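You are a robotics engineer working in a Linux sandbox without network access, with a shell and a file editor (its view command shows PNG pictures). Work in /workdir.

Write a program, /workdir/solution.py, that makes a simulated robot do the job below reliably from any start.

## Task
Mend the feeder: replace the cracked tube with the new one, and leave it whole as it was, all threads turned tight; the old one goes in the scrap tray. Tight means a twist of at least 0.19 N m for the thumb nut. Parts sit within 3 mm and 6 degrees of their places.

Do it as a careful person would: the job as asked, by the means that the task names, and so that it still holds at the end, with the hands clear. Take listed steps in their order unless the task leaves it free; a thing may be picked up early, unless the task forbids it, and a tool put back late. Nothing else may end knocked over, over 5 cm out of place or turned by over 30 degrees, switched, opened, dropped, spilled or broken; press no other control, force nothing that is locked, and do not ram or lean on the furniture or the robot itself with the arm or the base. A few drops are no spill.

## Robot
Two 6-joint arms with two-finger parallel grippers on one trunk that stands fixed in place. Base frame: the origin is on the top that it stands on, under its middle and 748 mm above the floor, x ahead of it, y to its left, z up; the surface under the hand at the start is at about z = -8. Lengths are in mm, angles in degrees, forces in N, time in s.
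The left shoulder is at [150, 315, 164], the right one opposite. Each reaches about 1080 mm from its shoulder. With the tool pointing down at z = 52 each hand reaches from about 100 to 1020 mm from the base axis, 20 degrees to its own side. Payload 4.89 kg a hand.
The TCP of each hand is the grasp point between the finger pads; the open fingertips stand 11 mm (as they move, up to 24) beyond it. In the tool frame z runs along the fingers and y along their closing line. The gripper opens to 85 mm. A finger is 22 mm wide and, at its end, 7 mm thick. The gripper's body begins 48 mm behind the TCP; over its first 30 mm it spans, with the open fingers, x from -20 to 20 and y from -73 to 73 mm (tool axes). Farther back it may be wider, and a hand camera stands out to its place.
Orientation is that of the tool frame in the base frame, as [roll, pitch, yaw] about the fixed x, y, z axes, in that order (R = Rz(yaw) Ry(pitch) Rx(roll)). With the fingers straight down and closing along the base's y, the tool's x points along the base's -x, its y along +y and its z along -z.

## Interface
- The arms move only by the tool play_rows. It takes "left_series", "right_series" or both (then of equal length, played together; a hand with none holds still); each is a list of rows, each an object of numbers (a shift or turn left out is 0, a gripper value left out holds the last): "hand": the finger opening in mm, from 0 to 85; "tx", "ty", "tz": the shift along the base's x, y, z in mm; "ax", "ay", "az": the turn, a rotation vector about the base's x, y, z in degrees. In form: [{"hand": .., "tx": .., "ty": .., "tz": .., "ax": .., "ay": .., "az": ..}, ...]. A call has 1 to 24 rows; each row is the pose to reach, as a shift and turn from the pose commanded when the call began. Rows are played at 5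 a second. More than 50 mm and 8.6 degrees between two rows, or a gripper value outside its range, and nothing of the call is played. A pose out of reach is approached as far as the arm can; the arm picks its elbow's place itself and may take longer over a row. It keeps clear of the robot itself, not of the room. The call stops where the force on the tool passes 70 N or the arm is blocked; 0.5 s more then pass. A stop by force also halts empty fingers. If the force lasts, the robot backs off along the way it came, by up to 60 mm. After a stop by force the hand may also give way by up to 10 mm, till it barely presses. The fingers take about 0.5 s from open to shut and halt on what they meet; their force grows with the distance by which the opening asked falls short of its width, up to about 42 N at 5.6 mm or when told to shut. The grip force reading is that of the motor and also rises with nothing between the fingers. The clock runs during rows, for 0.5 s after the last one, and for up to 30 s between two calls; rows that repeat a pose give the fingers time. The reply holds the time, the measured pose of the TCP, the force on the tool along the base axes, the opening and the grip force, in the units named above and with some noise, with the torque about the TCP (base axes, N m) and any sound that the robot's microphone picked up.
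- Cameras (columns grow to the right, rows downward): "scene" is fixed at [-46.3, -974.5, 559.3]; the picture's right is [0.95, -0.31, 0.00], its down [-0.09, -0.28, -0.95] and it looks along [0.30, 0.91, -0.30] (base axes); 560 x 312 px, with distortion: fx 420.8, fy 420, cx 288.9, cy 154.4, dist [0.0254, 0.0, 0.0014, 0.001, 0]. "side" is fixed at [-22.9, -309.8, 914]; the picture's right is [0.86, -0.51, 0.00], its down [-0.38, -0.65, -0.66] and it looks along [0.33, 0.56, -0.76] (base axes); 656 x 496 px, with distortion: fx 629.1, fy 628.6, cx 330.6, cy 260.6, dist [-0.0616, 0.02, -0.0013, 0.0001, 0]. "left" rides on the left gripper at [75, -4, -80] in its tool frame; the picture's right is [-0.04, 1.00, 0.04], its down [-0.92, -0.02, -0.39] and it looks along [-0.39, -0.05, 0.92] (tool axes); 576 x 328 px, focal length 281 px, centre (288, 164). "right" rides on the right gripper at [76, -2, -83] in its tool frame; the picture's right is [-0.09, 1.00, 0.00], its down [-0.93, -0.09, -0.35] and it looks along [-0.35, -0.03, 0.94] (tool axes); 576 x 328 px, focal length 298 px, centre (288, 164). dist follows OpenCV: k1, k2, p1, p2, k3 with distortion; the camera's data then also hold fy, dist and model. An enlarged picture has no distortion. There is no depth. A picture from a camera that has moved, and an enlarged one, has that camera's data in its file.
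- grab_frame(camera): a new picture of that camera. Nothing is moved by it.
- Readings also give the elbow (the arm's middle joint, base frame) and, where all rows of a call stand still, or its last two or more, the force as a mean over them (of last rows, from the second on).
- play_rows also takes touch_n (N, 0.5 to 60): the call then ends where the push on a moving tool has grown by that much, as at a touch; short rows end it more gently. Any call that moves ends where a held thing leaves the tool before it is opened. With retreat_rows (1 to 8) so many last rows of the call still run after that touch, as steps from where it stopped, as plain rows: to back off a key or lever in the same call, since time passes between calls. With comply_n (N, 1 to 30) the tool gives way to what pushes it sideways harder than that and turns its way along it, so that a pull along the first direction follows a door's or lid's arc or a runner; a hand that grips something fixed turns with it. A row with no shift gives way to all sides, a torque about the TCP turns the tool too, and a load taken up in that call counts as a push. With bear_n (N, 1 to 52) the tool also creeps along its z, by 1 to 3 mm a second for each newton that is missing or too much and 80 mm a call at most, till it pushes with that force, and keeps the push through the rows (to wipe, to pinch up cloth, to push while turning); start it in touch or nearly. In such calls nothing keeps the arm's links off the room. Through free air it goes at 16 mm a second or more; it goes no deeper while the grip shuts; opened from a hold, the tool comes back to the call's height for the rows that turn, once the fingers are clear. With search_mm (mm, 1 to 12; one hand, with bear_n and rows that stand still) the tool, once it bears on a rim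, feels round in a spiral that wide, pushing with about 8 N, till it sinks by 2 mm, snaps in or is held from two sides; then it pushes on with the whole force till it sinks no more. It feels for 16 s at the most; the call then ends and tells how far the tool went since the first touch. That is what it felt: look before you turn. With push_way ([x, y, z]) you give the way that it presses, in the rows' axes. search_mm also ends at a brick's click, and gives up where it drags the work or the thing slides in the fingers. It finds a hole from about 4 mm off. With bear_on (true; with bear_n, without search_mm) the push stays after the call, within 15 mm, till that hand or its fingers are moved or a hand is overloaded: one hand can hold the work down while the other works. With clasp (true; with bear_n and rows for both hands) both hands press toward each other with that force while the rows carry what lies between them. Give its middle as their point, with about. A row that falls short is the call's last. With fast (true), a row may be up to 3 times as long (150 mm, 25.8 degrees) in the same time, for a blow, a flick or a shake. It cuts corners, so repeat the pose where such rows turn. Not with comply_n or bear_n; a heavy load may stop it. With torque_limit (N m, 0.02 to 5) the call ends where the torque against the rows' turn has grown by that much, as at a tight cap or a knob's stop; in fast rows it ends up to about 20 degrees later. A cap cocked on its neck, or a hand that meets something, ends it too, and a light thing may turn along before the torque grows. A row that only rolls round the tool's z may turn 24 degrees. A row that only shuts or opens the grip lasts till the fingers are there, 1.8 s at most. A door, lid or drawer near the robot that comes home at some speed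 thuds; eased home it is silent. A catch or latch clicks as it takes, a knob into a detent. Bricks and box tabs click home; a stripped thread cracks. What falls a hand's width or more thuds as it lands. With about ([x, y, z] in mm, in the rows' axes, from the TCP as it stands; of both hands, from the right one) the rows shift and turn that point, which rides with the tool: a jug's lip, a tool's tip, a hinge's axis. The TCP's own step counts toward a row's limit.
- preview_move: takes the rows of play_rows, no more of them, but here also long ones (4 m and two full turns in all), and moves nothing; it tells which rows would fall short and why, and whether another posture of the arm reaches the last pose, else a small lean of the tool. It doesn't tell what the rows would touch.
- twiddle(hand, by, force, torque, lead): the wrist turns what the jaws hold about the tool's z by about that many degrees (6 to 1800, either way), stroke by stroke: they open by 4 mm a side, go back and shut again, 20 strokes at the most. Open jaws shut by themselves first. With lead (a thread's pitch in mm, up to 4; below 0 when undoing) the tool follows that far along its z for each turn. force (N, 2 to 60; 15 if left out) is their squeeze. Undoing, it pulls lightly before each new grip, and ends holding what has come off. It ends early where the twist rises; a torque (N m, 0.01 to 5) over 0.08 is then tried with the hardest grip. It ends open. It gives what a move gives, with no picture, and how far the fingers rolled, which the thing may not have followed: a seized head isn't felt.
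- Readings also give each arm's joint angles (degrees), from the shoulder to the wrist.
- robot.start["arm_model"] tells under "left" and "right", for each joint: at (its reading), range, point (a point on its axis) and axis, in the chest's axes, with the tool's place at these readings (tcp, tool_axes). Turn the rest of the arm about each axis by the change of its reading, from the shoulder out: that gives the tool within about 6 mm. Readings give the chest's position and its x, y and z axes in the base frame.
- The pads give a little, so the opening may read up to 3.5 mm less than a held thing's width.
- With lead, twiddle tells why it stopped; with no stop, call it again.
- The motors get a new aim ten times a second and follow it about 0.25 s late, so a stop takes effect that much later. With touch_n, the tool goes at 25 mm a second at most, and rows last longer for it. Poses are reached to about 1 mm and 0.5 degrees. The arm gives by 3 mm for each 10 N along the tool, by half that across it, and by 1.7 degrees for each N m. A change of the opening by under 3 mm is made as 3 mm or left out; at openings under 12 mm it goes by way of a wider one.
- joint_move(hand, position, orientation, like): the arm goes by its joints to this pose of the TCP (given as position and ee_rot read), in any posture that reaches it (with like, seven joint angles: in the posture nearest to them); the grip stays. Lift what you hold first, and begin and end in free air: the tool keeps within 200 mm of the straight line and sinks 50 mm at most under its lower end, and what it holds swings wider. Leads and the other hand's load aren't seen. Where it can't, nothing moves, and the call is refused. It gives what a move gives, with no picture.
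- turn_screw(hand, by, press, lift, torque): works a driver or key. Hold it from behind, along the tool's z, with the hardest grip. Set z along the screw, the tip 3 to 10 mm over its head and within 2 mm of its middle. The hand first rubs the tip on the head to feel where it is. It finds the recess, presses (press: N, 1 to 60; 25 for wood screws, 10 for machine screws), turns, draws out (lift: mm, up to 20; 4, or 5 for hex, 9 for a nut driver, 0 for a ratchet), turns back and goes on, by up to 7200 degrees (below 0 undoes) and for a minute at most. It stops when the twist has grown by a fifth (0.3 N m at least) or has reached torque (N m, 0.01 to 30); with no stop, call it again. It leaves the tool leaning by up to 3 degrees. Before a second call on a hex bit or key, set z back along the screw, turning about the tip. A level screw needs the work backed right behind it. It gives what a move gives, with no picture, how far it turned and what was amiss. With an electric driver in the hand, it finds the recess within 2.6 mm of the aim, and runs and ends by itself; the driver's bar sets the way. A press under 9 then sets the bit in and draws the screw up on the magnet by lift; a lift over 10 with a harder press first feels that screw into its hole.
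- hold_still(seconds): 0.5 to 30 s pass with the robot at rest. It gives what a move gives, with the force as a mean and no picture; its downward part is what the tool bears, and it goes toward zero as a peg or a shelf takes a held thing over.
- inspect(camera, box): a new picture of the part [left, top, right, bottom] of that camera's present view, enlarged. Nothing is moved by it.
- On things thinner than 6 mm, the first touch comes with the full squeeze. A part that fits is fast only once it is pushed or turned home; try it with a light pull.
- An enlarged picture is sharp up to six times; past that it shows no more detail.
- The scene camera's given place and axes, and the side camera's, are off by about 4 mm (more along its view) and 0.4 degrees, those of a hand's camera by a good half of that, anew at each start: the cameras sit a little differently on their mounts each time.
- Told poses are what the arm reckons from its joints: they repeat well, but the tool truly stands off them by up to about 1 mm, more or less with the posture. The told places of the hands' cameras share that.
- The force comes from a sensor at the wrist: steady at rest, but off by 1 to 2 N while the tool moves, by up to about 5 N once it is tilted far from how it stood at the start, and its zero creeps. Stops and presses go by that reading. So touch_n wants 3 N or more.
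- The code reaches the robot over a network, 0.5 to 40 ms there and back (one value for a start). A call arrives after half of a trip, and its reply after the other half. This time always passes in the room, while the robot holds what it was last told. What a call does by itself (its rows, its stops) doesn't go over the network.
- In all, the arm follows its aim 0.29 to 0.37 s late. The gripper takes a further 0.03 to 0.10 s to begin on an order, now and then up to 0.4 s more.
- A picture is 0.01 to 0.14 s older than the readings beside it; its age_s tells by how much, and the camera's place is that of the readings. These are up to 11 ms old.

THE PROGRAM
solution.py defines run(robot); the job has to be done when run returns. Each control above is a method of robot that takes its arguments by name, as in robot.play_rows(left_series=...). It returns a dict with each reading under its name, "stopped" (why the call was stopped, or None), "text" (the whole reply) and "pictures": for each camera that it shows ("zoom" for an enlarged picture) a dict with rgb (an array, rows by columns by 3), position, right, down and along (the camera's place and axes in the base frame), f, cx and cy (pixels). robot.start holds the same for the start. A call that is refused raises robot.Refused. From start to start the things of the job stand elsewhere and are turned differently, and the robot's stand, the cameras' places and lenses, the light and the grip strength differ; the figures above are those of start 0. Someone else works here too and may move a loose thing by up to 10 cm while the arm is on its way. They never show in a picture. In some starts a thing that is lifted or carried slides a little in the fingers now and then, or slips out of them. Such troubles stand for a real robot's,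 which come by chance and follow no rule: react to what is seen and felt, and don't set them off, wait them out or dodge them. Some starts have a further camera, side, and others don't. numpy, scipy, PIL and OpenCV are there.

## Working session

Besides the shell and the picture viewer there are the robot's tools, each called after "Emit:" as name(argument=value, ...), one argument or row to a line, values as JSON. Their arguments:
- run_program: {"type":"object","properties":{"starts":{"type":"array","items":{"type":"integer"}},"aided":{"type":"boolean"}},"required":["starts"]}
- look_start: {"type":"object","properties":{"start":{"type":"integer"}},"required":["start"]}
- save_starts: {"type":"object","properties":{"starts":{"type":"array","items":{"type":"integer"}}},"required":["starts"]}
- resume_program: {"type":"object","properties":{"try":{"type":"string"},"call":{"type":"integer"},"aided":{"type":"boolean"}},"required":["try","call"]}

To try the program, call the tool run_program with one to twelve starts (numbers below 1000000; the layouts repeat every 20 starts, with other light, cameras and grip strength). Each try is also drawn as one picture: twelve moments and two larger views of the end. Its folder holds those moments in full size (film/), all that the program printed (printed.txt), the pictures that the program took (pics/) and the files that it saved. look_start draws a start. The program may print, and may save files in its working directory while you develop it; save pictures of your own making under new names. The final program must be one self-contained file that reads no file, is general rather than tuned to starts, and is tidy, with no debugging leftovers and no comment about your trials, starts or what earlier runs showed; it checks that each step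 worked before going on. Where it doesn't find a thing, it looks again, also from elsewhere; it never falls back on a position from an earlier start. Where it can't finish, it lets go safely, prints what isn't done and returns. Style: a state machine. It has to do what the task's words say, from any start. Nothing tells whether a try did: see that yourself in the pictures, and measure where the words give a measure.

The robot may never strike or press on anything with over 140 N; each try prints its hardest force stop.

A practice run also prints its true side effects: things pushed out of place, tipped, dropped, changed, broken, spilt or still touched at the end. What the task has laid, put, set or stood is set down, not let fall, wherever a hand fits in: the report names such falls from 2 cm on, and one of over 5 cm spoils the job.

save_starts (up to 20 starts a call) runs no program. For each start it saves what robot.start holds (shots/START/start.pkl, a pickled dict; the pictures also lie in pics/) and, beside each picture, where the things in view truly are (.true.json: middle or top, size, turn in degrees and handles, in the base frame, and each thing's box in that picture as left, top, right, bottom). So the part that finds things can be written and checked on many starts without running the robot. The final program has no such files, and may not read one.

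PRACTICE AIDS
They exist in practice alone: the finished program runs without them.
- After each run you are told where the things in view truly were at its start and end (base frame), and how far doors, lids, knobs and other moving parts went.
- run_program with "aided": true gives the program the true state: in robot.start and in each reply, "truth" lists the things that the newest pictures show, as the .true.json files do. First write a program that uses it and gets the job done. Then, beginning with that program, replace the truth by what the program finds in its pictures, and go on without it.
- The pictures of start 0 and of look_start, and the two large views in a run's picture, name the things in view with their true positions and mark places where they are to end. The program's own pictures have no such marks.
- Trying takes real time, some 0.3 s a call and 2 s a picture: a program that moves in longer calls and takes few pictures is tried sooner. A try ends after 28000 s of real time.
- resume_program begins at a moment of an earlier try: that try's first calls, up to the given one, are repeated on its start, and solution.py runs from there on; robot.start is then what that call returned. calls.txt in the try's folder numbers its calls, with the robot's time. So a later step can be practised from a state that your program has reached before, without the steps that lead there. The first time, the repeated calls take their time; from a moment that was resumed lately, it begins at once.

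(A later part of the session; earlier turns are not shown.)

```bash
cd /workdir/dev; cat src/g_scout.py; cat hooks.py; cat lg ev; ls /workdir; ls /workdir/runs 2>/dev/null | tail -3
```

```text
# ------------------------------------------------------------ finding things

TABLE_AREA = (-80, 520, -480, 600)
TABLE_TILES = grid((70, 370), (-300, 60, 420))
VIEW_SHIFTS = ((0, 0, 0, 0, 0), (0, 120, -60, 0, 0), (0, -120, -60, 0, 0), (0, 0, 0, 0, 15))
SURE = 0.62  # the support from which a thing counts as seen


class Scout:
    """Looks over the table with both hands' cameras and keeps the room's things up to date."""

    def __init__(self, room):
        self.room, self.arms, self.things = room, room.arms, room.things

    def view(self, arm, points=None):
        links = np.concatenate([MAST] + [each.balls(each.pose) for each in self.arms])
        away = np.linalg.norm(links[:, :3] - arm.tcp, axis=1)
        farthest = np.inf if points is None else np.linalg.norm(points - arm.tcp, axis=1).max()
        links = links[(away > 160) & (away < farthest)]
        return View(arm.picture(points), arm.tcp, arm.axes, arm.gap, arm.mount, links)

    def travel(self, arm, goal, gap=None, held=None):
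        if gap and gap < arm.gap - 3:
            arm.set_gap(gap)
        for pose in self.room.route(arm, arm.unwound(goal[None])[0], gap or arm.gap, held):
            arm.move(pose, 30 if held else 40, gap)

    def overview(self, area):
        return [self.view(arm, grid(area[:2], area[2:], [self.room.table])) for arm in self.arms]

    def man_lookouts(self, shift=VIEW_SHIFTS[0]):
        """Bring both hands to their lookouts, or beside them; the one that makes room goes first."""
        for arm in sorted(self.arms, key=lambda arm: arm.inward * (arm.lookout + shift - arm.pose)[1]):
            if not arm.stands_at(arm.lookout + shift):
                arm.move(arm.lookout + shift)

    def seek(self, name, attempt):
        """Make an attempt at finding a thing from one viewpoint after another."""
        for shift in VIEW_SHIFTS:
            self.man_lookouts(shift)
            found = attempt()
            if found:
                break
        self.man_lookouts()
        if not found:
            raise Trouble(f"the {name} is nowhere to be seen")
        self.things[name] = found
        return found

    def align_cameras(self):
        """Turn each camera that is not calibrated so that it sees the feeder where that is known to be."""
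        feeder = self.things["feeder"]
        for arm in (arm for arm in self.arms if not arm.calibrated):
            view = self.view(arm, feeder.hull(30))
            sureness, seen = sight(view, feeder, reach=16)
            if sureness > 0.5:
                spin = np.degrees(np.cross(unit(seen.middle - view.eye), unit(feeder.middle - view.eye)))
                arm.mount = arm.mount + np.r_[0, 0, 0, spin @ arm.axes]

    def closely(self, thing):
        """The support for a thing in enlarged pictures, and where they show it."""
        others = self.room.others(thing.name)
        arms = sorted(self.arms, key=lambda arm: not arm.calibrated)
        sightings = []
        for arm in arms:
            sightings.append(sight(self.view(arm, thing.hull(20)), thing, others))
            if sightings[-1][0] > 0.75:
                break
        return max(sightings, key=lambda sighting: sighting[0])

    def examine(self, guess):
        """The same for a part that may lie in any way; this takes both cameras."""
        others = self.room.others(guess.name)
        views = [self.view(arm, guess.hull(25)).without(others) for arm in self.arms]
        leans = range(0, max(guess.shape.leans) + 15, 30)
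        ways = [way.moved(guess.middle * [1, 1, 0]) for way in resting(guess.name, self.room.table, guess.scale, leans)]
        sureness, part = likeliest(views, ways, grid(span(16, 2), span(16, 2), (0, 5, 10)), others)
        rise = part.bottom - self.room.ground(part.middle)
        return (sureness - 0.05) * (abs(rise) < 10), part.moved(-rise * UP)

    def candidates(self, views, guesses, area, step, height=0.0):
        """The best matches in an area, among the spots that are free at a height over the table."""
        skip = [guesses[0].name]
        return search(views, guesses, area, step, lambda spots: self.room.bareness(spots, skip, height) > 6)[:4]

    def find_feeder(self, parts, scales):
        views = self.overview(TABLE_AREA)
        guesses = [standing("feeder", self.room.table * UP, 0, scale, parts) for scale in scales]
        for guess in self.candidates(views, guesses, TABLE_AREA, 8):
            feeder, mounts = register(views, (0, 1), guess, (7, 5, 4, 2.5, 1.5))
            if support(views, feeder) > SURE:
                for arm, mount in zip(self.arms, mounts):
                    arm.mount = arm.mount if arm.calibrated else mount
                return feeder

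    def find_fixture(self, name, views, yaws, scales, area):
        """Find the leaflet or the tray, whose yaw and size are not known."""
        guesses = [standing(name, self.room.table * UP, yaw, scale) for yaw, scale in product(yaws, scales)]
        others = self.room.others(name)
        fits = [refine(views, guess, 12 * LEVEL, [6 * UP], 0.06, others, (7, 5, 4, 2.5, 1.5))
                for guess in self.candidates(views, guesses, area, 9)]
        return surest((support(views, thing, others), thing) for thing in fits)

    def find_leaflet(self):
        return self.find_fixture("leaflet", [self.view(arm) for arm in self.arms],
                                 span(35, 5), (0.96, 1.02, 1.08), (260, 620, -360, 360))

    def find_tray(self):
        return self.find_fixture("tray", self.overview(TABLE_AREA), span(40, 10), (1.0, 1.12), TABLE_AREA)

    def find_standing(self, name):
        guesses = resting(name, self.room.table, self.things["feeder"].scale, [0])
        return surest(map(self.closely, self.candidates(self.overview(TABLE_AREA), guesses, TABLE_AREA, 4)))

    def find_fallen(self, name, near):
        """Find a part however it lies, looking round a place first and then farther and farther off."""
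        guesses = resting(name, self.room.table, self.things["feeder"].scale, SHAPES[name].leans)
        tiles = sorted(TABLE_TILES, key=lambda tile: level_distance(tile, near))
        for (x, y), half in [(near[:2], 110)] + [(tile, 180) for tile in tiles]:
            area = (x - half, x + half, y - half, y + half)
            views = [view.without(self.room.others(name)) for view in self.overview(area)]
            found = surest(map(self.examine, self.candidates(views, guesses, area, 4, 20)))
            if found:
                return found

    def discover(self):
        """Find all the things of the job as they stand at the beginning."""
        self.seek("feeder", lambda: self.find_feeder(FOUND_ORDER, (1.0, 1.1)))
        self.room.table = self.things["feeder"].at[2]
        self.seek("leaflet", self.find_leaflet)
        self.seek("tray", self.find_tray)
        self.seek("new tube", lambda: self.find_standing("new tube")
                  or self.find_fallen("new tube", self.things["feeder"].at))
        self.room.depth = max(400, *(thing.at[0] + 110 for thing in self.room.others("leaflet")))

    def follow_feeder(self, tops):
        """Bring the feeder's place up to date; it may or may not bear one of these further parts."""
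        known = self.things["feeder"]
        looks = [known] + [replace(known, parts=(*known.parts, top)) for top in tops]
        seen = surest(map(self.closely, looks)) or self.seek("feeder", lambda: next(
            filter(None, (self.find_feeder(look.parts, [look.scale]) for look in looks)), None))
        self.things["feeder"] = known.moved((seen.at - known.at) * [1, 1, 0] * (level_distance(seen.at, known.at) > 8))

    def find_again(self, name):
        near = self.things[name].middle
        found = self.seek(name, self.find_tray if name == "tray" else lambda: self.find_fallen(name, near))
        self.room.depth = max(self.room.depth, found.at[0] + 70)

    def in_place(self, name):
        """Whether a thing is where it was, or so near to it that it is found at once."""
        sureness, seen = self.closely(self.things[name])
        if sureness > SURE and level_distance(seen.at, self.things[name].at) > 3:
            self.things[name] = seen
        return sureness > SURE


def surest(sightings):
    """The best supported thing, if that is enough; the search ends at a beyond-doubt one."""
    best, found = SURE, None
    for sureness, thing in sightings:
        if sureness > best:
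            best, found = sureness, thing
        if best > 0.8:
            break
    return found




# ---- development hooks (not part of the final program)
import pickle as _pk, sys as _sys, traceback as _tb
np.set_printoptions(precision=1, suppress=True, linewidth=200)
_D = dict(n=0, calls=0, clock=0, truth={}, f=None)
def _log(*a):
    if _D['f'] is None: _D['f'] = open('log.txt', 'w')
    print(*a, file=_D['f'], flush=True)
class _Robot:
    def __init__(s, r): s._r = r; s.start = r.start; s.Refused = r.Refused
    def __getattr__(s, k):
        def call(**kw):
            rep = getattr(s._r, k)(**kw); _D['calls'] += 1; _D['clock'] = rep.get('clock', _D['clock']); _D['rep'] = rep
            if k != 'play_rows':
                _D['truth'] = {t['name']: t for t in rep.get('truth') or [] if 'centre' in t}
            return rep
        return call
_TN = {'feeder': 'feeder dish', 'collar': 'perch collar', 'ring': 'top ring', 'roof': 'feeder roof', 'nut': 'thumb nut', 'tray': 'scrap tray'}
def _tr(name):
    t = _D['truth'].get(_TN.get(name, name))
    return f"TRUE {t['centre']} yaw {t['yaw']} tilt {t['tilt']}" if t else ''
def _b(t): return f"{t.name} mid {t.middle} lean {t.lean:.1f} yaw {t.yaw:.0f}"
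def _wrap(owner, name, after=None, before=None):
    g = globals(); f = getattr(owner, name) if owner else g[name]
    def w(*a, **k):
        if before: before(*a, **k)
        try: r = f(*a, **k)
        except Exception as e:
            _log('  !!', name, repr(e)[:150]); raise
        if after: after(r, *a, **k)
        return r
    w.__name__ = name
    setattr(owner, name, w) if owner else g.__setitem__(name, w)
def _view(v, sc, arm, points=None):
    _D['n'] += 1; v.n = _D['n']; job = _D['job']
    pic = {k: x for k, x in v.picture.items() if k != 'rgb'}
    th = list(sc.things.values()) + ([job.part] if job.held else [])
    _pk.dump(dict(pic=pic, png=cv2.imencode('.png', np.asarray(v.picture['rgb']))[1], tcp=v.tcp, axes=v.tool, gap=v.gap, mount=arm.mount, links=v.links,
                  side=arm.side, truth=_D['truth'], things=[(t.name, t.at, t.axes, t.scale, t.parts) for t in th]), _D['vf']); _D['vf'].flush()
def _rows(r, arm, shifts, gap=None, **o):
    fr = _sys._getframe(2); names = []
    while fr and len(names) < 8:
        names.append(fr.f_code.co_name); fr = fr.f_back
    names = [n for n in names if n not in ('w', 'play', 'move', 'run', '<listcomp>')][:2]
    _log(f"    r#{_D['calls']} t{_D['clock']:.0f} {arm.side[0]} {'<'.join(names)} n{len(shifts)} {arm.pose} g{arm.gap}/{arm.squeeze:.0f} F{arm.load} M{arm.twist:.2f}", (r or '')[:40], _D['rep'].get('heard') or '')
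_wrap(Scout, 'view', _view); _wrap(Arm, 'play_shifts', _rows)
_wrap(None, 'sight', lambda r, v, t, *a, **k: _log(f"  sight v{v.n} {r[0]:.2f} {_b(r[1])} moved {r[1].middle - t.middle}", _tr(t.name)))
_wrap(None, 'register', lambda r, vs, *a: _log("  register", [(v.n, round(support([v], r[0]), 2)) for v in vs], r[0].at, round(r[0].scale, 3), np.round(r[1], 2).tolist(), _tr('feeder')))
_wrap(Scout, 'seek', lambda r, s, n, a: _log("  found", _b(s.things[n]), round(s.things[n].scale, 3), _tr(n)))
_wrap(None, 'sight_on_rod', lambda r, v, f, n: _log(f"  onrod v{v.n} {r[0]:.2f} {_b(r[1])}", _tr(n)))
_wrap(Scout, 'examine', lambda r, s, g: _log(f"  exam v{_D['n']} {r[0]:.2f} {_b(r[1])}", _tr(g.name)))
_wrap(Job, 'found_on_rod', lambda r, j, n: _log(f"  found_on_rod v{_D['n']} {r} {_b(j.things[n])}", _tr(n)))
_wrap(Job, 'gauge', lambda r, j: _log(f"  gauge v{_D['n']} {_b(j.part)} change(tool) {j.held.middle - _D['h'].middle}", _tr(j.name)), lambda j: _D.__setitem__('h', j.held))
_wrap(Job, 'seated', lambda r, j, p: p.lean > 0.01 and _log(f"  seated {r} {p.name} off {p.middle - j.feeder.seat_of(p.name).middle} lean {p.lean:.1f} rod {j.feeder.at}", _tr(p.name)))
for _s in 'start review choose calibrate aim pick lift put_aside scrap mount leave_mounted turn_true loosen unscrew screw tighten recover give_up'.split():
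    _wrap(Job, _s, before=lambda j, _s=_s: _log(f"STATE {_s} {j.name} #{_D['calls']} t{_D['clock']:.0f}"))
_wrap(Room, 'transfer', lambda r, room, arm, part, *a: _log("  plan", arm.side, part.name, r and (r.grip, r.place, round(r.yaw))))
def run(robot):
    _D['vf'] = open('views.pkl', 'wb'); _D['job'] = job = Job(_Robot(robot))
    try: job.run()
    except Exception: _log(_tb.format_exc()); print(_tb.format_exc()[-600:])
    print('end', _D['clock'], _D['calls'], _D['n'])
#!/bin/bash
# lg RUN FROM_CALL TO_CALL : log excerpt
awk -v a=$2 -v b=$3 '{if(match($0,/#[0-9]+/)) n=substr($0,RSTART+1,RLENGTH-1)+0; if(n>=a&&n<=b) print}' /workdir/runs/$1/log.txt | sed 's/  */ /g; s/\[ /[/g; s/ \]/]/g; s/ lean 0.0//; s/ tilt 0//; s/\.0\([],]\)/\1/g; s/stopped in row/STOP/; s/array//g; s/ (\(right\|left\) hand)//' | cut -c1-${4:-150}
#!/bin/bash
# ev RUN DROP [lines] [width]: nut events after a drop
awk -v d="DROP $2" 'index($0,d)==1{p=1} p&&/^RECOV/{exit} p' /workdir/runs/$1/log.txt | grep -E "DROP|exam|found|sight.*${5:-nut}|gauge|!! [a-z_]* T|plan.*${5:-nut} \(|feel<|<grip" | grep -v "!! play" | sed 's/  */ /g; s/\[ /[/g; s/ \]/]/g; s/\.0\([],]\)/\1/g; s/stopped in row/STOP/; s/array//g; s/ (\(right\|left\) hand)//; s/ mid//; s/Trouble//' | cut -c1-${4:-130} | head -${3:-30}
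__pycache__
dev
pics
runs
shots
solution.py
start0
025_start5
025_start6
025_start7
```

```bash
cd /workdir/dev; grep -E "^DROP|^RECOV" ../runs/025_start{0,1,6}/log.txt | cut -c1-170; cat src/c_vision.py
```

```text
../runs/025_start0/log.txt:DROP 1 [310.7 158.9 178.4 106.5   9.9]
../runs/025_start0/log.txt:RECOVERED
../runs/025_start0/log.txt:DROP 2 [ 167.6  222.1  186.7 -162.    -5.2]
../runs/025_start1/log.txt:DROP 1 [ 321.3   78.7  206.7 -197.9   -7.6]
../runs/025_start1/log.txt:RECOVERED
../runs/025_start1/log.txt:DROP 2 [ 292.6  125.3   84.3 -165.5    2.1]
../runs/025_start1/log.txt:RECOVERED
../runs/025_start1/log.txt:DROP 3 [322.3  51.3 122.7 -36.5  21.4]
../runs/025_start1/log.txt:RECOVERED
../runs/025_start6/log.txt:DROP 1 [427.6  97.8 164.3 -80.   14.3]
../runs/025_start6/log.txt:RECOVERED
../runs/025_start6/log.txt:DROP 2 [427.7  95.5 165.1 -58.4 -18.5]
../runs/025_start6/log.txt:RECOVERED
../runs/025_start6/log.txt:DROP 3 [225.  -28.1 171.3 -53.9  36.1]
../runs/025_start6/log.txt:RECOVERED
../runs/025_start6/log.txt:DROP 4 [ 344.6  -56.6  165.4 -154.     0.7]
# -------------------------------------------------------------------- vision

BALL = unit(grid(*[(-2, -1, 1, 2)] * 3))


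class View:
    """A picture of a hand camera, with how the hand and the robot's links stood for it."""

    def __init__(self, picture, tcp, axes, gap, mount, links=()):
        self.picture, self.tcp, self.tool, self.gap, self.links = picture, tcp, axes, gap, links
        self.rgb = np.asarray(picture["rgb"], np.float32) / 255
        self.focal = picture["f"]
        self.centre = np.array([picture["cx"], picture["cy"]]) - 0.5
        self.blurs = {}
        self.remount(mount)

    def remount(self, mount):
        """Correct the camera's told place by a shift and a turn in the tool frame."""
        told = np.array([self.picture[key] for key in ("right", "down", "along")], float)
        self.eye = np.asarray(self.picture["position"], float) + self.tool @ mount[:3]
        self.axes = turn(self.tool @ mount[3:]) @ told.T

    def project(self, points):
        p = (points - self.eye) @ self.axes
        return self.centre + self.focal * p[..., :2] / np.maximum(p[..., 2:], 1.0)

    def pixel_size(self, point):
        return max((point - self.eye) @ self.axes[:, 2], 50.0) / self.focal

    @cached_property
    def free(self):
        """1 where the picture shows the room, 0 where it shows the robot itself."""
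        mask = np.ones(self.rgb.shape[:2], np.float32)
        tip, half = fingertip(self.gap), self.gap / 2
        boxes = (((-11.5, 11.5), (half, half + 10), (tip - 40, tip + 0.5)),
                 ((-14, 14), (half, half + 22), (tip - 60, tip - 24)),
                 ((-21, 21), (half, half + 42), (-75, tip - 44)),
                 ((-21, 21), (0, half), (-75, -44)))
        solids = [self.tcp + grid(*box) * [1, side, 1] @ self.tool.T for box, side in product(boxes, (-1, 1))]
        solids += [ball[:3] + ball[3] * BALL for ball in self.links
                   if (ball[:3] - self.eye) @ self.axes[:, 2] > ball[3] + 30]
        for solid in solids:
            cv2.fillConvexPoly(mask, cv2.convexHull(np.round(self.project(solid)).astype(np.int32)), 0)
        return cv2.erode(mask, np.ones((5, 5), np.uint8), borderValue=0)

    def without(self, things):
        """This view with the edges of these things, and all of the leaflet's print, left out."""
        for thing in things:
            pixels = np.round(self.facing(thing)[1]).astype(np.int32)
            for pixel in pixels.tolist():
                cv2.circle(self.free, pixel, round(3.5 / self.pixel_size(thing.middle)), 0, -1)
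            if thing.name == "leaflet":
                cv2.fillConvexPoly(self.free, cv2.convexHull(pixels), 0)
        return self

    @cached_property
    def tensor(self):
        """The colour gradient's structure tensor, in units of the picture's grain."""
        image = cv2.GaussianBlur(np.sqrt(self.rgb + 0.02), (0, 0), 0.8)
        gx, gy = cv2.Sobel(image, -1, 1, 0) / 8, cv2.Sobel(image, -1, 0, 1) / 8
        xx, yy, xy = (gx * gx).sum(2), (gy * gy).sum(2), (gx * gy).sum(2)
        grain = max(4 * np.median(xx + yy), 0.004 ** 2)
        return np.dstack([xx - yy, 2 * xy, xx + yy]) / np.float32(grain)

    @cached_property
    def edge_ways(self):
        """Each pixel's doubled edge direction, of length near 1 on a distinct edge."""
        return self.tensor[..., :2] / (self.tensor[..., 2:] + 1) * self.free[..., None]

    @cached_property
    def tints(self):
        """How much each pixel looks like green plastic, the dark tray or pale paper."""
        smooth = cv2.GaussianBlur(self.rgb, (0, 0), 1.2) + 0.02
        red, green, blue = np.moveaxis(smooth, 2, 0)
        grey = np.clip((smooth.min(2) / smooth.max(2) - 0.5) / 0.15, 0, 1)
        light = smooth.max(2) / np.median(smooth.max(2))
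        return {"green": np.clip((green / np.maximum(red, blue) - 1.05) / 0.12, 0, 1) * self.free,
                "dark": grey * np.clip((0.8 - light) / 0.2, 0, 1) * self.free,
                "pale": grey * np.clip((light - 0.7) / 0.2, 0, 1) * self.free}

    @cached_property
    def curls(self):
        """From 0 to 1, how strongly edges of all directions meet round each pixel."""
        tensor = cv2.GaussianBlur(self.tensor * self.free[..., None], (0, 0), 3)
        return np.clip((tensor[..., 2] - np.linalg.norm(tensor[..., :2], axis=2)) / 4, 0, 1)

    def blurred_ways(self, pixels):
        blur = round(float(np.clip(pixels, 1, 4)) * 2) / 2
        if blur not in self.blurs:
            self.blurs[blur] = cv2.GaussianBlur(self.edge_ways, (0, 0), blur)
        return self.blurs[blur]

    def facing(self, thing, others=()):
        """The part of a thing's outline that nothing hides: points in its frame, pixels, normals."""
        local, tangents = thing.outline(self.eye, 3 * self.pixel_size(thing.middle))
        points = thing.place(local)
        pixels = self.project(points)
        along = self.project(thing.place(local + 0.1 * tangents)) - pixels
        shown = ~np.any([body.hides(points, self.eye) for body in (thing, *others)], 0)
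        return local[shown], pixels[shown], unit(along[shown, ::-1] * [1, -1])

    def edges_of(self, thing, others=()):
        local, pixels, normals = self.facing(thing, others)
        shown = sample(self.free, pixels) > 0.9
        return local[shown], pixels[shown], normals[shown]

    def agreement(self, thing, others=()):
        """For each visible point of a thing's outline, how clearly an edge runs there."""
        _, pixels, normals = self.edges_of(thing, others)
        near = pixels[:, None] + normals[:, None] * span(1, 1)[:, None]
        return (sample(self.edge_ways, near) * doubled(normals)[:, None]).sum(2).max(1)

    def clutter(self, point, radius):
        """How full of edges the picture is round a point."""
        pixels = self.project(point + radius * BALL * np.linspace(0.4, 1, 3)[:, None, None])
        return (np.sqrt(sample(self.tensor, pixels)[..., 2]) * sample(self.free, pixels)).mean()

    def nearest_edges(self, pixels, normals, reach):
        """For outline pixels, the likeliest edge along each normal and its weight."""
        steps = span(reach + 0.5, 0.5)
        tensor = sample(self.tensor, pixels[:, None] + normals[:, None] * steps[:, None])
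        across = (tensor[..., :2] * doubled(normals)[:, None]).sum(2)
        strength = np.sqrt(np.maximum(2.5 * across - 1.5 * tensor[..., 2], 0))
        before, here, after = strength[:, :-2], strength[:, 1:-1], strength[:, 2:]
        merit = ((here >= before) & (here > after)) * here / (here + 2)
        best = (merit * np.exp(-0.7 * (steps[1:-1] / reach) ** 2)).argmax(1)
        pick = np.arange(len(pixels)), best
        bend = np.minimum(before[pick] + after[pick] - 2 * here[pick], -1e-6)
        offset = steps[1:-1][best] + np.clip(0.25 * (before[pick] - after[pick]) / bend, -0.25, 0.25)
        return pixels + normals * offset[:, None], merit[pick]


def doubled(normals):
    x, y = normals[..., 0], normals[..., 1]
    return np.stack([x * x - y * y, 2 * x * y], -1)


def sample(image, pixels):
    """The image's values at an array of pixels, and 0 outside of it."""
    flat = pixels.reshape(-1, 2).astype(np.float32)
    padded = np.zeros((len(flat) // 1024 + 1, 1024, 2), np.float32)
    padded.reshape(-1, 2)[:len(flat)] = flat
    values = cv2.remap(image, padded, None, cv2.INTER_LINEAR).reshape(-1, *image.shape[2:])
    return values[:len(flat)].reshape(pixels.shape[:-1] + image.shape[2:])


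def support(views, thing, others=()):
    """How well the views bear out a thing's outline, from 0 to 1."""
    agreement = np.concatenate([view.agreement(thing, others) for view in views])
    return float(agreement.sum() / max(len(agreement), 30)) / thing.shape.clarity


def sweep(views, thing, shifts, slack):
    """How well a thing matches the views at each of many shifts, give or take slack mm."""
    total, shown = np.zeros((2, len(shifts)))
    for view in views:
        local, _, normals = view.facing(thing)
        stride = len(local) // 80 + 1
        pixels = view.project(thing.place(local[::stride]) + shifts[:, None])
        found = sample(view.blurred_ways(slack / view.pixel_size(thing.middle)), pixels)
        total += np.einsum("mnk,nk->m", found, doubled(normals[::stride])) / pixels.shape[1]
        shown += sample(view.free, pixels).mean(1)
        if thing.shape.tint:
            middle = pixels.mean(1, keepdims=True)
            within, around = (sample(view.tints[thing.shape.tint], middle + size * (pixels - middle)).mean(1)
                              for size in (0.85, 1.25))
            total += 0.5 * (within - around)
        if thing.shape.eye and view.pixel_size(thing.middle) > 0.6:  # from afar, an eye is a mere curl
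            total += 0.25 * sample(view.curls, view.project(thing.point(thing.shape.eye) + shifts))
    return total / np.sqrt(shown + 0.1)


def fit(views, model, start, spread, others=(), reaches=(4, 2.5, 1.5), prior=None):
    """Fit model(x), a list of things, to the views' edges; x is expected near the prior."""
    x, spread = np.array(start, float), np.array(spread, float)
    prior = x.copy() if prior is None else np.array(prior, float)
    for reach in reaches:
        things, matches = model(x), []
        for view, (index, thing) in product(views, enumerate(things)):
            local, pixels, normals = view.edges_of(thing, [*others, *things[:index], *things[index + 1:]])
            matches.append((view, index, local, normals, *view.nearest_edges(pixels, normals, reach)))
        merit = np.concatenate([match[-1] for match in matches])

        def misses(values):
            placed = model(values)
            return np.concatenate([((view.project(placed[index].place(local)) - found) * normals).sum(1)
                                   for view, index, local, normals, found, _ in matches])

        miss = misses(x)
        slopes = np.stack([(misses(x + nudge) - miss) * 100 for nudge in np.diag(spread / 100)], 1)
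        step = np.zeros(len(x))
        for _ in range(5):
            weight = merit / (1 + ((miss + slopes @ step) / (0.35 * reach)) ** 2) ** 2
            step = -np.linalg.solve(slopes.T * weight @ slopes + np.eye(len(x)),
                                    slopes.T @ (weight * miss) + (x - prior) / spread)
        x = x + step * spread
    return x


def refine(views, thing, shifts, turns=(), growth=0.0, others=(), reaches=(4, 2.5, 1.5)):
    """A thing fitted to the views, free by about these shifts, turns and growth."""
    freedoms = [np.r_[shift, 0, 0, 0, 0] for shift in shifts] + [np.r_[0, 0, 0, spin, 0] for spin in turns]
    freedoms = np.array(freedoms + [[0, 0, 0, 0, 0, 0, growth]])

    def model(amounts):
        x = amounts @ freedoms
        return [replace(thing.moved(x[:3], x[3:6]), scale=thing.scale + x[6])]

    return model(fit(views, model, np.zeros(len(freedoms)), np.ones(len(freedoms)), others, reaches))[0]


def level_shifts(half, step):
    return grid(span(half, step), span(half, step), [0])


def best_match(views, guesses, shifts, slack):
    """The score and the placing of the guess that, shifted, matches the views best."""
    scores = np.array([sweep(views, guess, shifts, slack) for guess in guesses])
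    which, where = np.unravel_index(scores.argmax(), scores.shape)
    return scores.max(), guesses[which].moved(shifts[where])


def ranked(views, guesses, shifts, slack):
    """Each guess at its best shift, the best matching first."""
    matches = (best_match(views, [guess], shifts, slack) for guess in guesses)
    return [guess for _, guess in sorted(matches, key=lambda match: -match[0])]


def sight(view, thing, others=(), reach=12.0):
    """Where a view shows a thing, near where it is thought to be, with the support for that."""
    step = max(1.5, 2 * view.pixel_size(thing.middle))
    guesses = [thing.moved(rotation=spin * thing.axes[:, 2]) for spin in span(thing.shape.period / 2, 3)]
    _, thing = best_match([view], guesses, level_shifts(reach, step), step / 2)
    if 1 < thing.lean < 179:
        thing = refine([view], thing, np.diag([3, 3, 0.2]), np.diag([2, 2, 8]), 0, others, (12, 8, 6, 4, 2.5, 1.5))
        thing = right_way_round([view], thing)
    else:
        thing = refine([view], thing, 3 * LEVEL, [3 * UP] * bool(thing.shape.period), 0, others)
    return support([view], thing, others), thing


def eye_sign(views, part):
    """Above 0 if the views show an eye where the part has one, below 0 if they show none there."""
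    eye = part.shape.eye
    return max(view.clutter(part.point(eye), 6) for view in views) - 2.3 if eye else 0.0


def right_way_round(views, part):
    """A part with an eye has the same outline end for end; tell the two apart by the eye."""
    flipped = replace(part.moved(rotation=180 * part.axes[:, 0]), at=part.point(part.shape.rims[-1][1]))
    return max((part, flipped), key=lambda way: (way.stable, eye_sign(views, way))) if part.shape.eye else part


def likeliest(views, guesses, shifts, others):
    """Of the ways in which a fallen part may lie, the one that explains the most edges, with its support."""
    results, tried = [], Counter()
    for part in ranked(views, guesses, shifts, 1.5):
        tried[round(part.lean)] += 1
        if part.stable or tried[round(part.lean)] <= 4:
            part = refine(views, part, 3 * AXES, 8 * AXES, 0, others, (10, 7, 5, 4, 2.5))
            part = right_way_round(views, part).squared()
            agreement = np.concatenate([view.agreement(refine([view], part, LEVEL, others=others), others)
                                        for view in views]) / part.shape.clarity
            agreement += 0.12 * np.clip(eye_sign(views, part), -1, 1)
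            one_outline = max(len(view.facing(part)[0]) for view in views)
            results.append(((agreement - 0.5).sum(), agreement.sum() / max(len(agreement), one_outline), part))
    return max(results, key=lambda result: result[0])[1:]


def sight_on_rod(view, feeder, name):
    """The same for a part that is at its seat on the feeder, or caught a little above it."""
    part = feeder.seat_of(name)
    guesses = [part.moved(rotation=spin * UP) for spin in span(part.shape.period / 2, 3)]
    _, part = best_match([view], guesses, grid(span(2, 1), span(2, 1), range(10)), 1)
    part = refine([view], part, 2 * AXES, 2 * (AXES if part.shape.period else LEVEL), others=[feeder])
    return support([view], part, [feeder]), part


def search(views, guesses, area, step, allowed):
    """The likeliest placings in an area (x0, x1, y0, y1) of guesses that are over the origin."""
    tile, matches, found = 14.0 * step, [], []
    for centre in grid(*(np.arange(low, high, tile) + tile / 2 for low, high in (area[:2], area[2:])), [0]):
        shifts = level_shifts(tile / 2, step)
        shifts = shifts[allowed(centre + shifts)]
        if len(shifts):
            matches.append(best_match(views, [guess.moved(centre) for guess in guesses], shifts, step / 2))
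    for _, thing in sorted(matches, key=lambda match: -match[0]):
        if all(level_distance(thing.middle, other.middle) > 25 for other in found):
            found.append(thing)
    return found


def register(views, cameras, feeder, reaches):
    """Fit the feeder along with the cameras' mounts; cameras tells whose each view is."""
    count = max(cameras) + 1

    def model(x):
        for view, camera in zip(views, cameras):
            view.remount(x[4:].reshape(count, 6)[camera])
        return [replace(feeder, at=x[:3], scale=x[3])]

    x = fit(views, model, [*feeder.at, feeder.scale] + [0] * 6 * count,
            [10, 10, 6, 0.1] + [2, 2, 3, 0.3, 0.3, 0.3] * count, reaches=reaches)
    return model(x)[0], x[4:].reshape(count, 6)


def coverage(view, part):
    """Like support, but an edge on which two stretches of the outline fall counts only once."""
    local, pixels, normals = view.edges_of(part)
    apart = pixels - pixels[:, None]
    twins = ((np.linalg.norm(local - local[:, None], axis=2) > 8) & (np.linalg.norm(apart, axis=2) < 6)
             & (np.abs((apart * normals[:, None]).sum(2)) < 4))
    return (view.agreement(part) / (1 + twins.any(1))).sum() / max(len(local), 30)


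def in_fingers(view, part):
    """How a held part sits: as it was, unless it has clearly slid or swung between the pads."""
    across = view.tool[:, 1]
    plane = np.array([across, unit(np.cross(across, part.middle - view.eye))])
    sizes = [replace(part, scale=part.scale * (1 + growth)) for growth in span(0.025, 0.012)]
    _, sized = best_match([view], sizes, grid(span(1, 0.5), span(2, 0.5)) @ plane, 0.5)
    sized = refine([view], sized, plane, growth=0.01)
    kept = replace(sized, scale=part.scale)
    swings = [kept.moved(rotation=angle * across) for angle in span(21, 3)]
    guesses = ranked([view], swings, grid(span(5, 1), span(15, 1)) @ [np.cross(across, UP), UP], 1)
    slid = max((refine([view], guess, 2 * AXES, [3 * across], reaches=(6, 4, 2.5, 1.5)) for guess in guesses[:3]),
               key=lambda fitted: coverage(view, fitted))
    return slid if coverage(view, slid) > coverage(view, sized) + 0.11 else kept
```

```bash
cd /workdir/dev; ./ev 025_start6 4 30 170; echo; tail -60 ../runs/025_start1/log.txt | grep -E "exam|found|sight.*nut|!! [a-z_]* T|plan.*nut \(" | cut -c1-170; cat drop2.py
```

```text
DROP 4 [344.6 -56.6 165.4 -154. 0.7]
 exam v86 0.89 nut [326.9 -70.3 16.8] lean 14.7 yaw -58 TRUE [326, -69, 14] yaw -144.0 tilt 0
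 found nut [326.9 -70.3 16.8] lean 14.7 yaw -58 1.149 TRUE [326, -69, 14] yaw -144.0 tilt 0
 plan left nut (([326.7, -70.6, 30.6, 54.4, 0.]), ([185. , 125. , -2.2]), 54)
 sight v87 0.50 nut [327.3 -69.1 16.8] lean 18.1 yaw -57 moved [0.4 1.3 -0.] TRUE [326, -69, 14] yaw -144.0 tilt 0
 sight v88 0.47 nut [297.6 -108.7 16.8] lean 14.7 yaw -58 moved [-29.3 -38.4 -0.] TRUE [326, -69, 14] yaw -144.0 tilt 0
 !! pick ('the nut is not where it was')
 exam v96 0.91 nut [326.9 -70.5 16.8] lean 14.5 yaw -58 TRUE [326, -69, 14] yaw -144.0 tilt 0
 found nut [326.9 -70.5 16.8] lean 14.5 yaw -58 1.149 TRUE [326, -69, 14] yaw -144.0 tilt 0
 plan left nut (([326.8, -70.8, 30.6, 56.9, 0.]), ([185. , 125. , -2.2]), 57)
 sight v97 0.54 nut [327.4 -69.2 16.8] lean 17.5 yaw -59 moved [0.4 1.3 -0.] TRUE [326, -69, 14] yaw -144.0 tilt 0
 sight v98 0.49 nut [298.2 -108. 16.8] lean 14.4 yaw -58 moved [-28.7 -37.5 -0.] TRUE [326, -69, 14] yaw -144.0 tilt 0
 !! pick ('the nut is not where it was')
 exam v106 0.91 nut [327.3 -69.9 16.8] lean 14.4 yaw -21 TRUE [326, -69, 14] yaw -144.0 tilt 0
 found nut [327.3 -69.9 16.8] lean 14.4 yaw -21 1.149 TRUE [326, -69, 14] yaw -144.0 tilt 0
 plan left nut (([327.1, -70.2, 30.5, 56.2, 0.]), ([185. , 125. , -2.2]), 56)
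 sight v107 0.52 nut [327.3 -69.3 16.8] lean 18.5 yaw -21 moved [0.1 0.6 0.] TRUE [326, -69, 14] yaw -144.0 tilt 0
 sight v108 0.46 nut [298.2 -108.3 16.8] lean 14.4 yaw -21 moved [-29.1 -38.4 -0.] TRUE [326, -69, 14] yaw -144.0 tilt 0
 !! pick ('the nut is not where it was')
 exam v116 0.90 nut [327.3 -69.8 16.8] lean 14.2 yaw -58 TRUE [326, -69, 14] yaw -144.0 tilt 0
 found nut [327.3 -69.8 16.8] lean 14.2 yaw -58 1.149 TRUE [326, -69, 14] yaw -144.0 tilt 0
 plan left nut (([327.1, -70. , 30.5, 55.5, 0.]), ([185. , 125. , -2.2]), 55)
 sight v117 0.53 nut [327.4 -69.2 16.8] lean 17.6 yaw -60 moved [0.1 0.6 -0.] TRUE [326, -69, 14] yaw -144.0 tilt 0
 sight v118 0.47 nut [298.1 -108.3 16.8] lean 14.2 yaw -58 moved [-29.2 -38.5 -0.] TRUE [326, -69, 14] yaw -144.0 tilt 0
 !! pick ('the nut is not where it was')

  found nut mid [338.6  36.9   8. ] lean 14.8 yaw -159 1.007 TRUE [339.0, 37.0, 6.0] yaw -103.0 tilt 0
  plan right nut (array([343.3,  35.2,  20.9, 160. ,   0. ]), array([335. , 125. ,  -8.7]), 160)
  sight v93 0.32 nut mid [340.1  37.1   8. ] lean 14.6 yaw -160 moved [1.4 0.1 0. ] TRUE [339.0, 37.0, 6.0] yaw -103.0 tilt 0
  sight v94 0.39 nut mid [339.9  36.6   8. ] lean 14.6 yaw -159 moved [ 1.3 -0.3  0. ] TRUE [339.0, 37.0, 6.0] yaw -103.0 tilt 0
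  !! pick Trouble('the nut is not where it was')
  exam v101 0.93 nut mid [338.7  37.1   8. ] lean 14.6 yaw -160 TRUE [339.0, 37.0, 6.0] yaw -103.0 tilt 0
  found nut mid [338.7  37.1   8. ] lean 14.6 yaw -160 1.007 TRUE [339.0, 37.0, 6.0] yaw -103.0 tilt 0
  plan right nut (array([343.4,  35.4,  20.8, 160. ,   0. ]), array([335. , 125. ,  -8.7]), 160)
  sight v102 0.32 nut mid [340.4  37.1   8. ] lean 14.2 yaw -160 moved [ 1.6  0.1 -0. ] TRUE [339.0, 37.0, 6.0] yaw -103.0 tilt 0
  sight v103 0.40 nut mid [340.3  36.5   8. ] lean 14.5 yaw -160 moved [ 1.5 -0.6 -0. ] TRUE [339.0, 37.0, 6.0] yaw -103.0 tilt 0
  !! pick Trouble('the nut is not where it was')


# ---- repeated forced drops of one part
_Y = dict(n=0, armed=True, rng=None, all=[])
_choose0, _put0, _review0 = Job.choose, Job.put_aside, Job.review
def _choose(j):
    t = j.things.get(WHAT)
    if t and not j.lost and not _Y['armed'] and t.lean < 1 and t.at[2] < j.room.table + 2:
        _log('RECOVERED'); _Y['all'].append('ok')
        if _Y['n'] >= DROPS: return _choose0(j) if FINISH and not _Y['all'].pop() == 0 else None
        _Y['armed'] = True; j.room.failed_grips.clear(); j.room.failed_spots.clear()
    if t and not j.lost and _Y['armed'] and _Y['n']:
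        j.attach(); j.name, j.errand = WHAT, j.put_aside
        if t.lean < 1 and j.make_plan(): return j.pick if j.arm.calibrated else j.calibrate
    return _choose0(j)
def _put(j):
    if j.name != WHAT or not _Y['armed'] or j.part.lean > 10: return _put0(j)
    if _Y['rng'] is None: _Y['rng'] = np.random.default_rng(int(abs(j.robot.start['pictures']['left']['f'] * 77)) + SEED)
    rng, arm = _Y['rng'], j.arm
    for _ in range(3000):
        p = np.r_[j.feeder.at + rng.uniform(*RADII) * heading(np.array(rng.uniform(0, 360))) + rng.uniform(*HEIGHTS) * UP, rng.uniform(0, 360), rng.uniform(-45, 45)]
        p = arm.unwound(p[None])
        if p[0, 0] > 150 and j.room.clearance(arm, p, arm.gap + 20, j.held)[0] > 10: break
    j.scout.travel(arm, p[0], held=j.held); arm.set_gap(arm.gap + 20); arm.play([None] * 8)
    _Y['n'] += 1; _Y['armed'] = False; _log('DROP', _Y['n'], p[0]); _Y['all'].append('D')
    raise Trouble(f"drop {_Y['n']}")
_choose.__name__, _put.__name__ = 'choose', 'put_aside'
Job.choose, Job.put_aside = _choose, _put
import builtins as _bi
def print(*a, **k):
    if 'file' in k or ': drop ' not in str(a[0]): _bi.print(*a, **k)
    if a[0] == 'end': _bi.print(*_Y['all'])
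MOST_TROUBLES = 24
```

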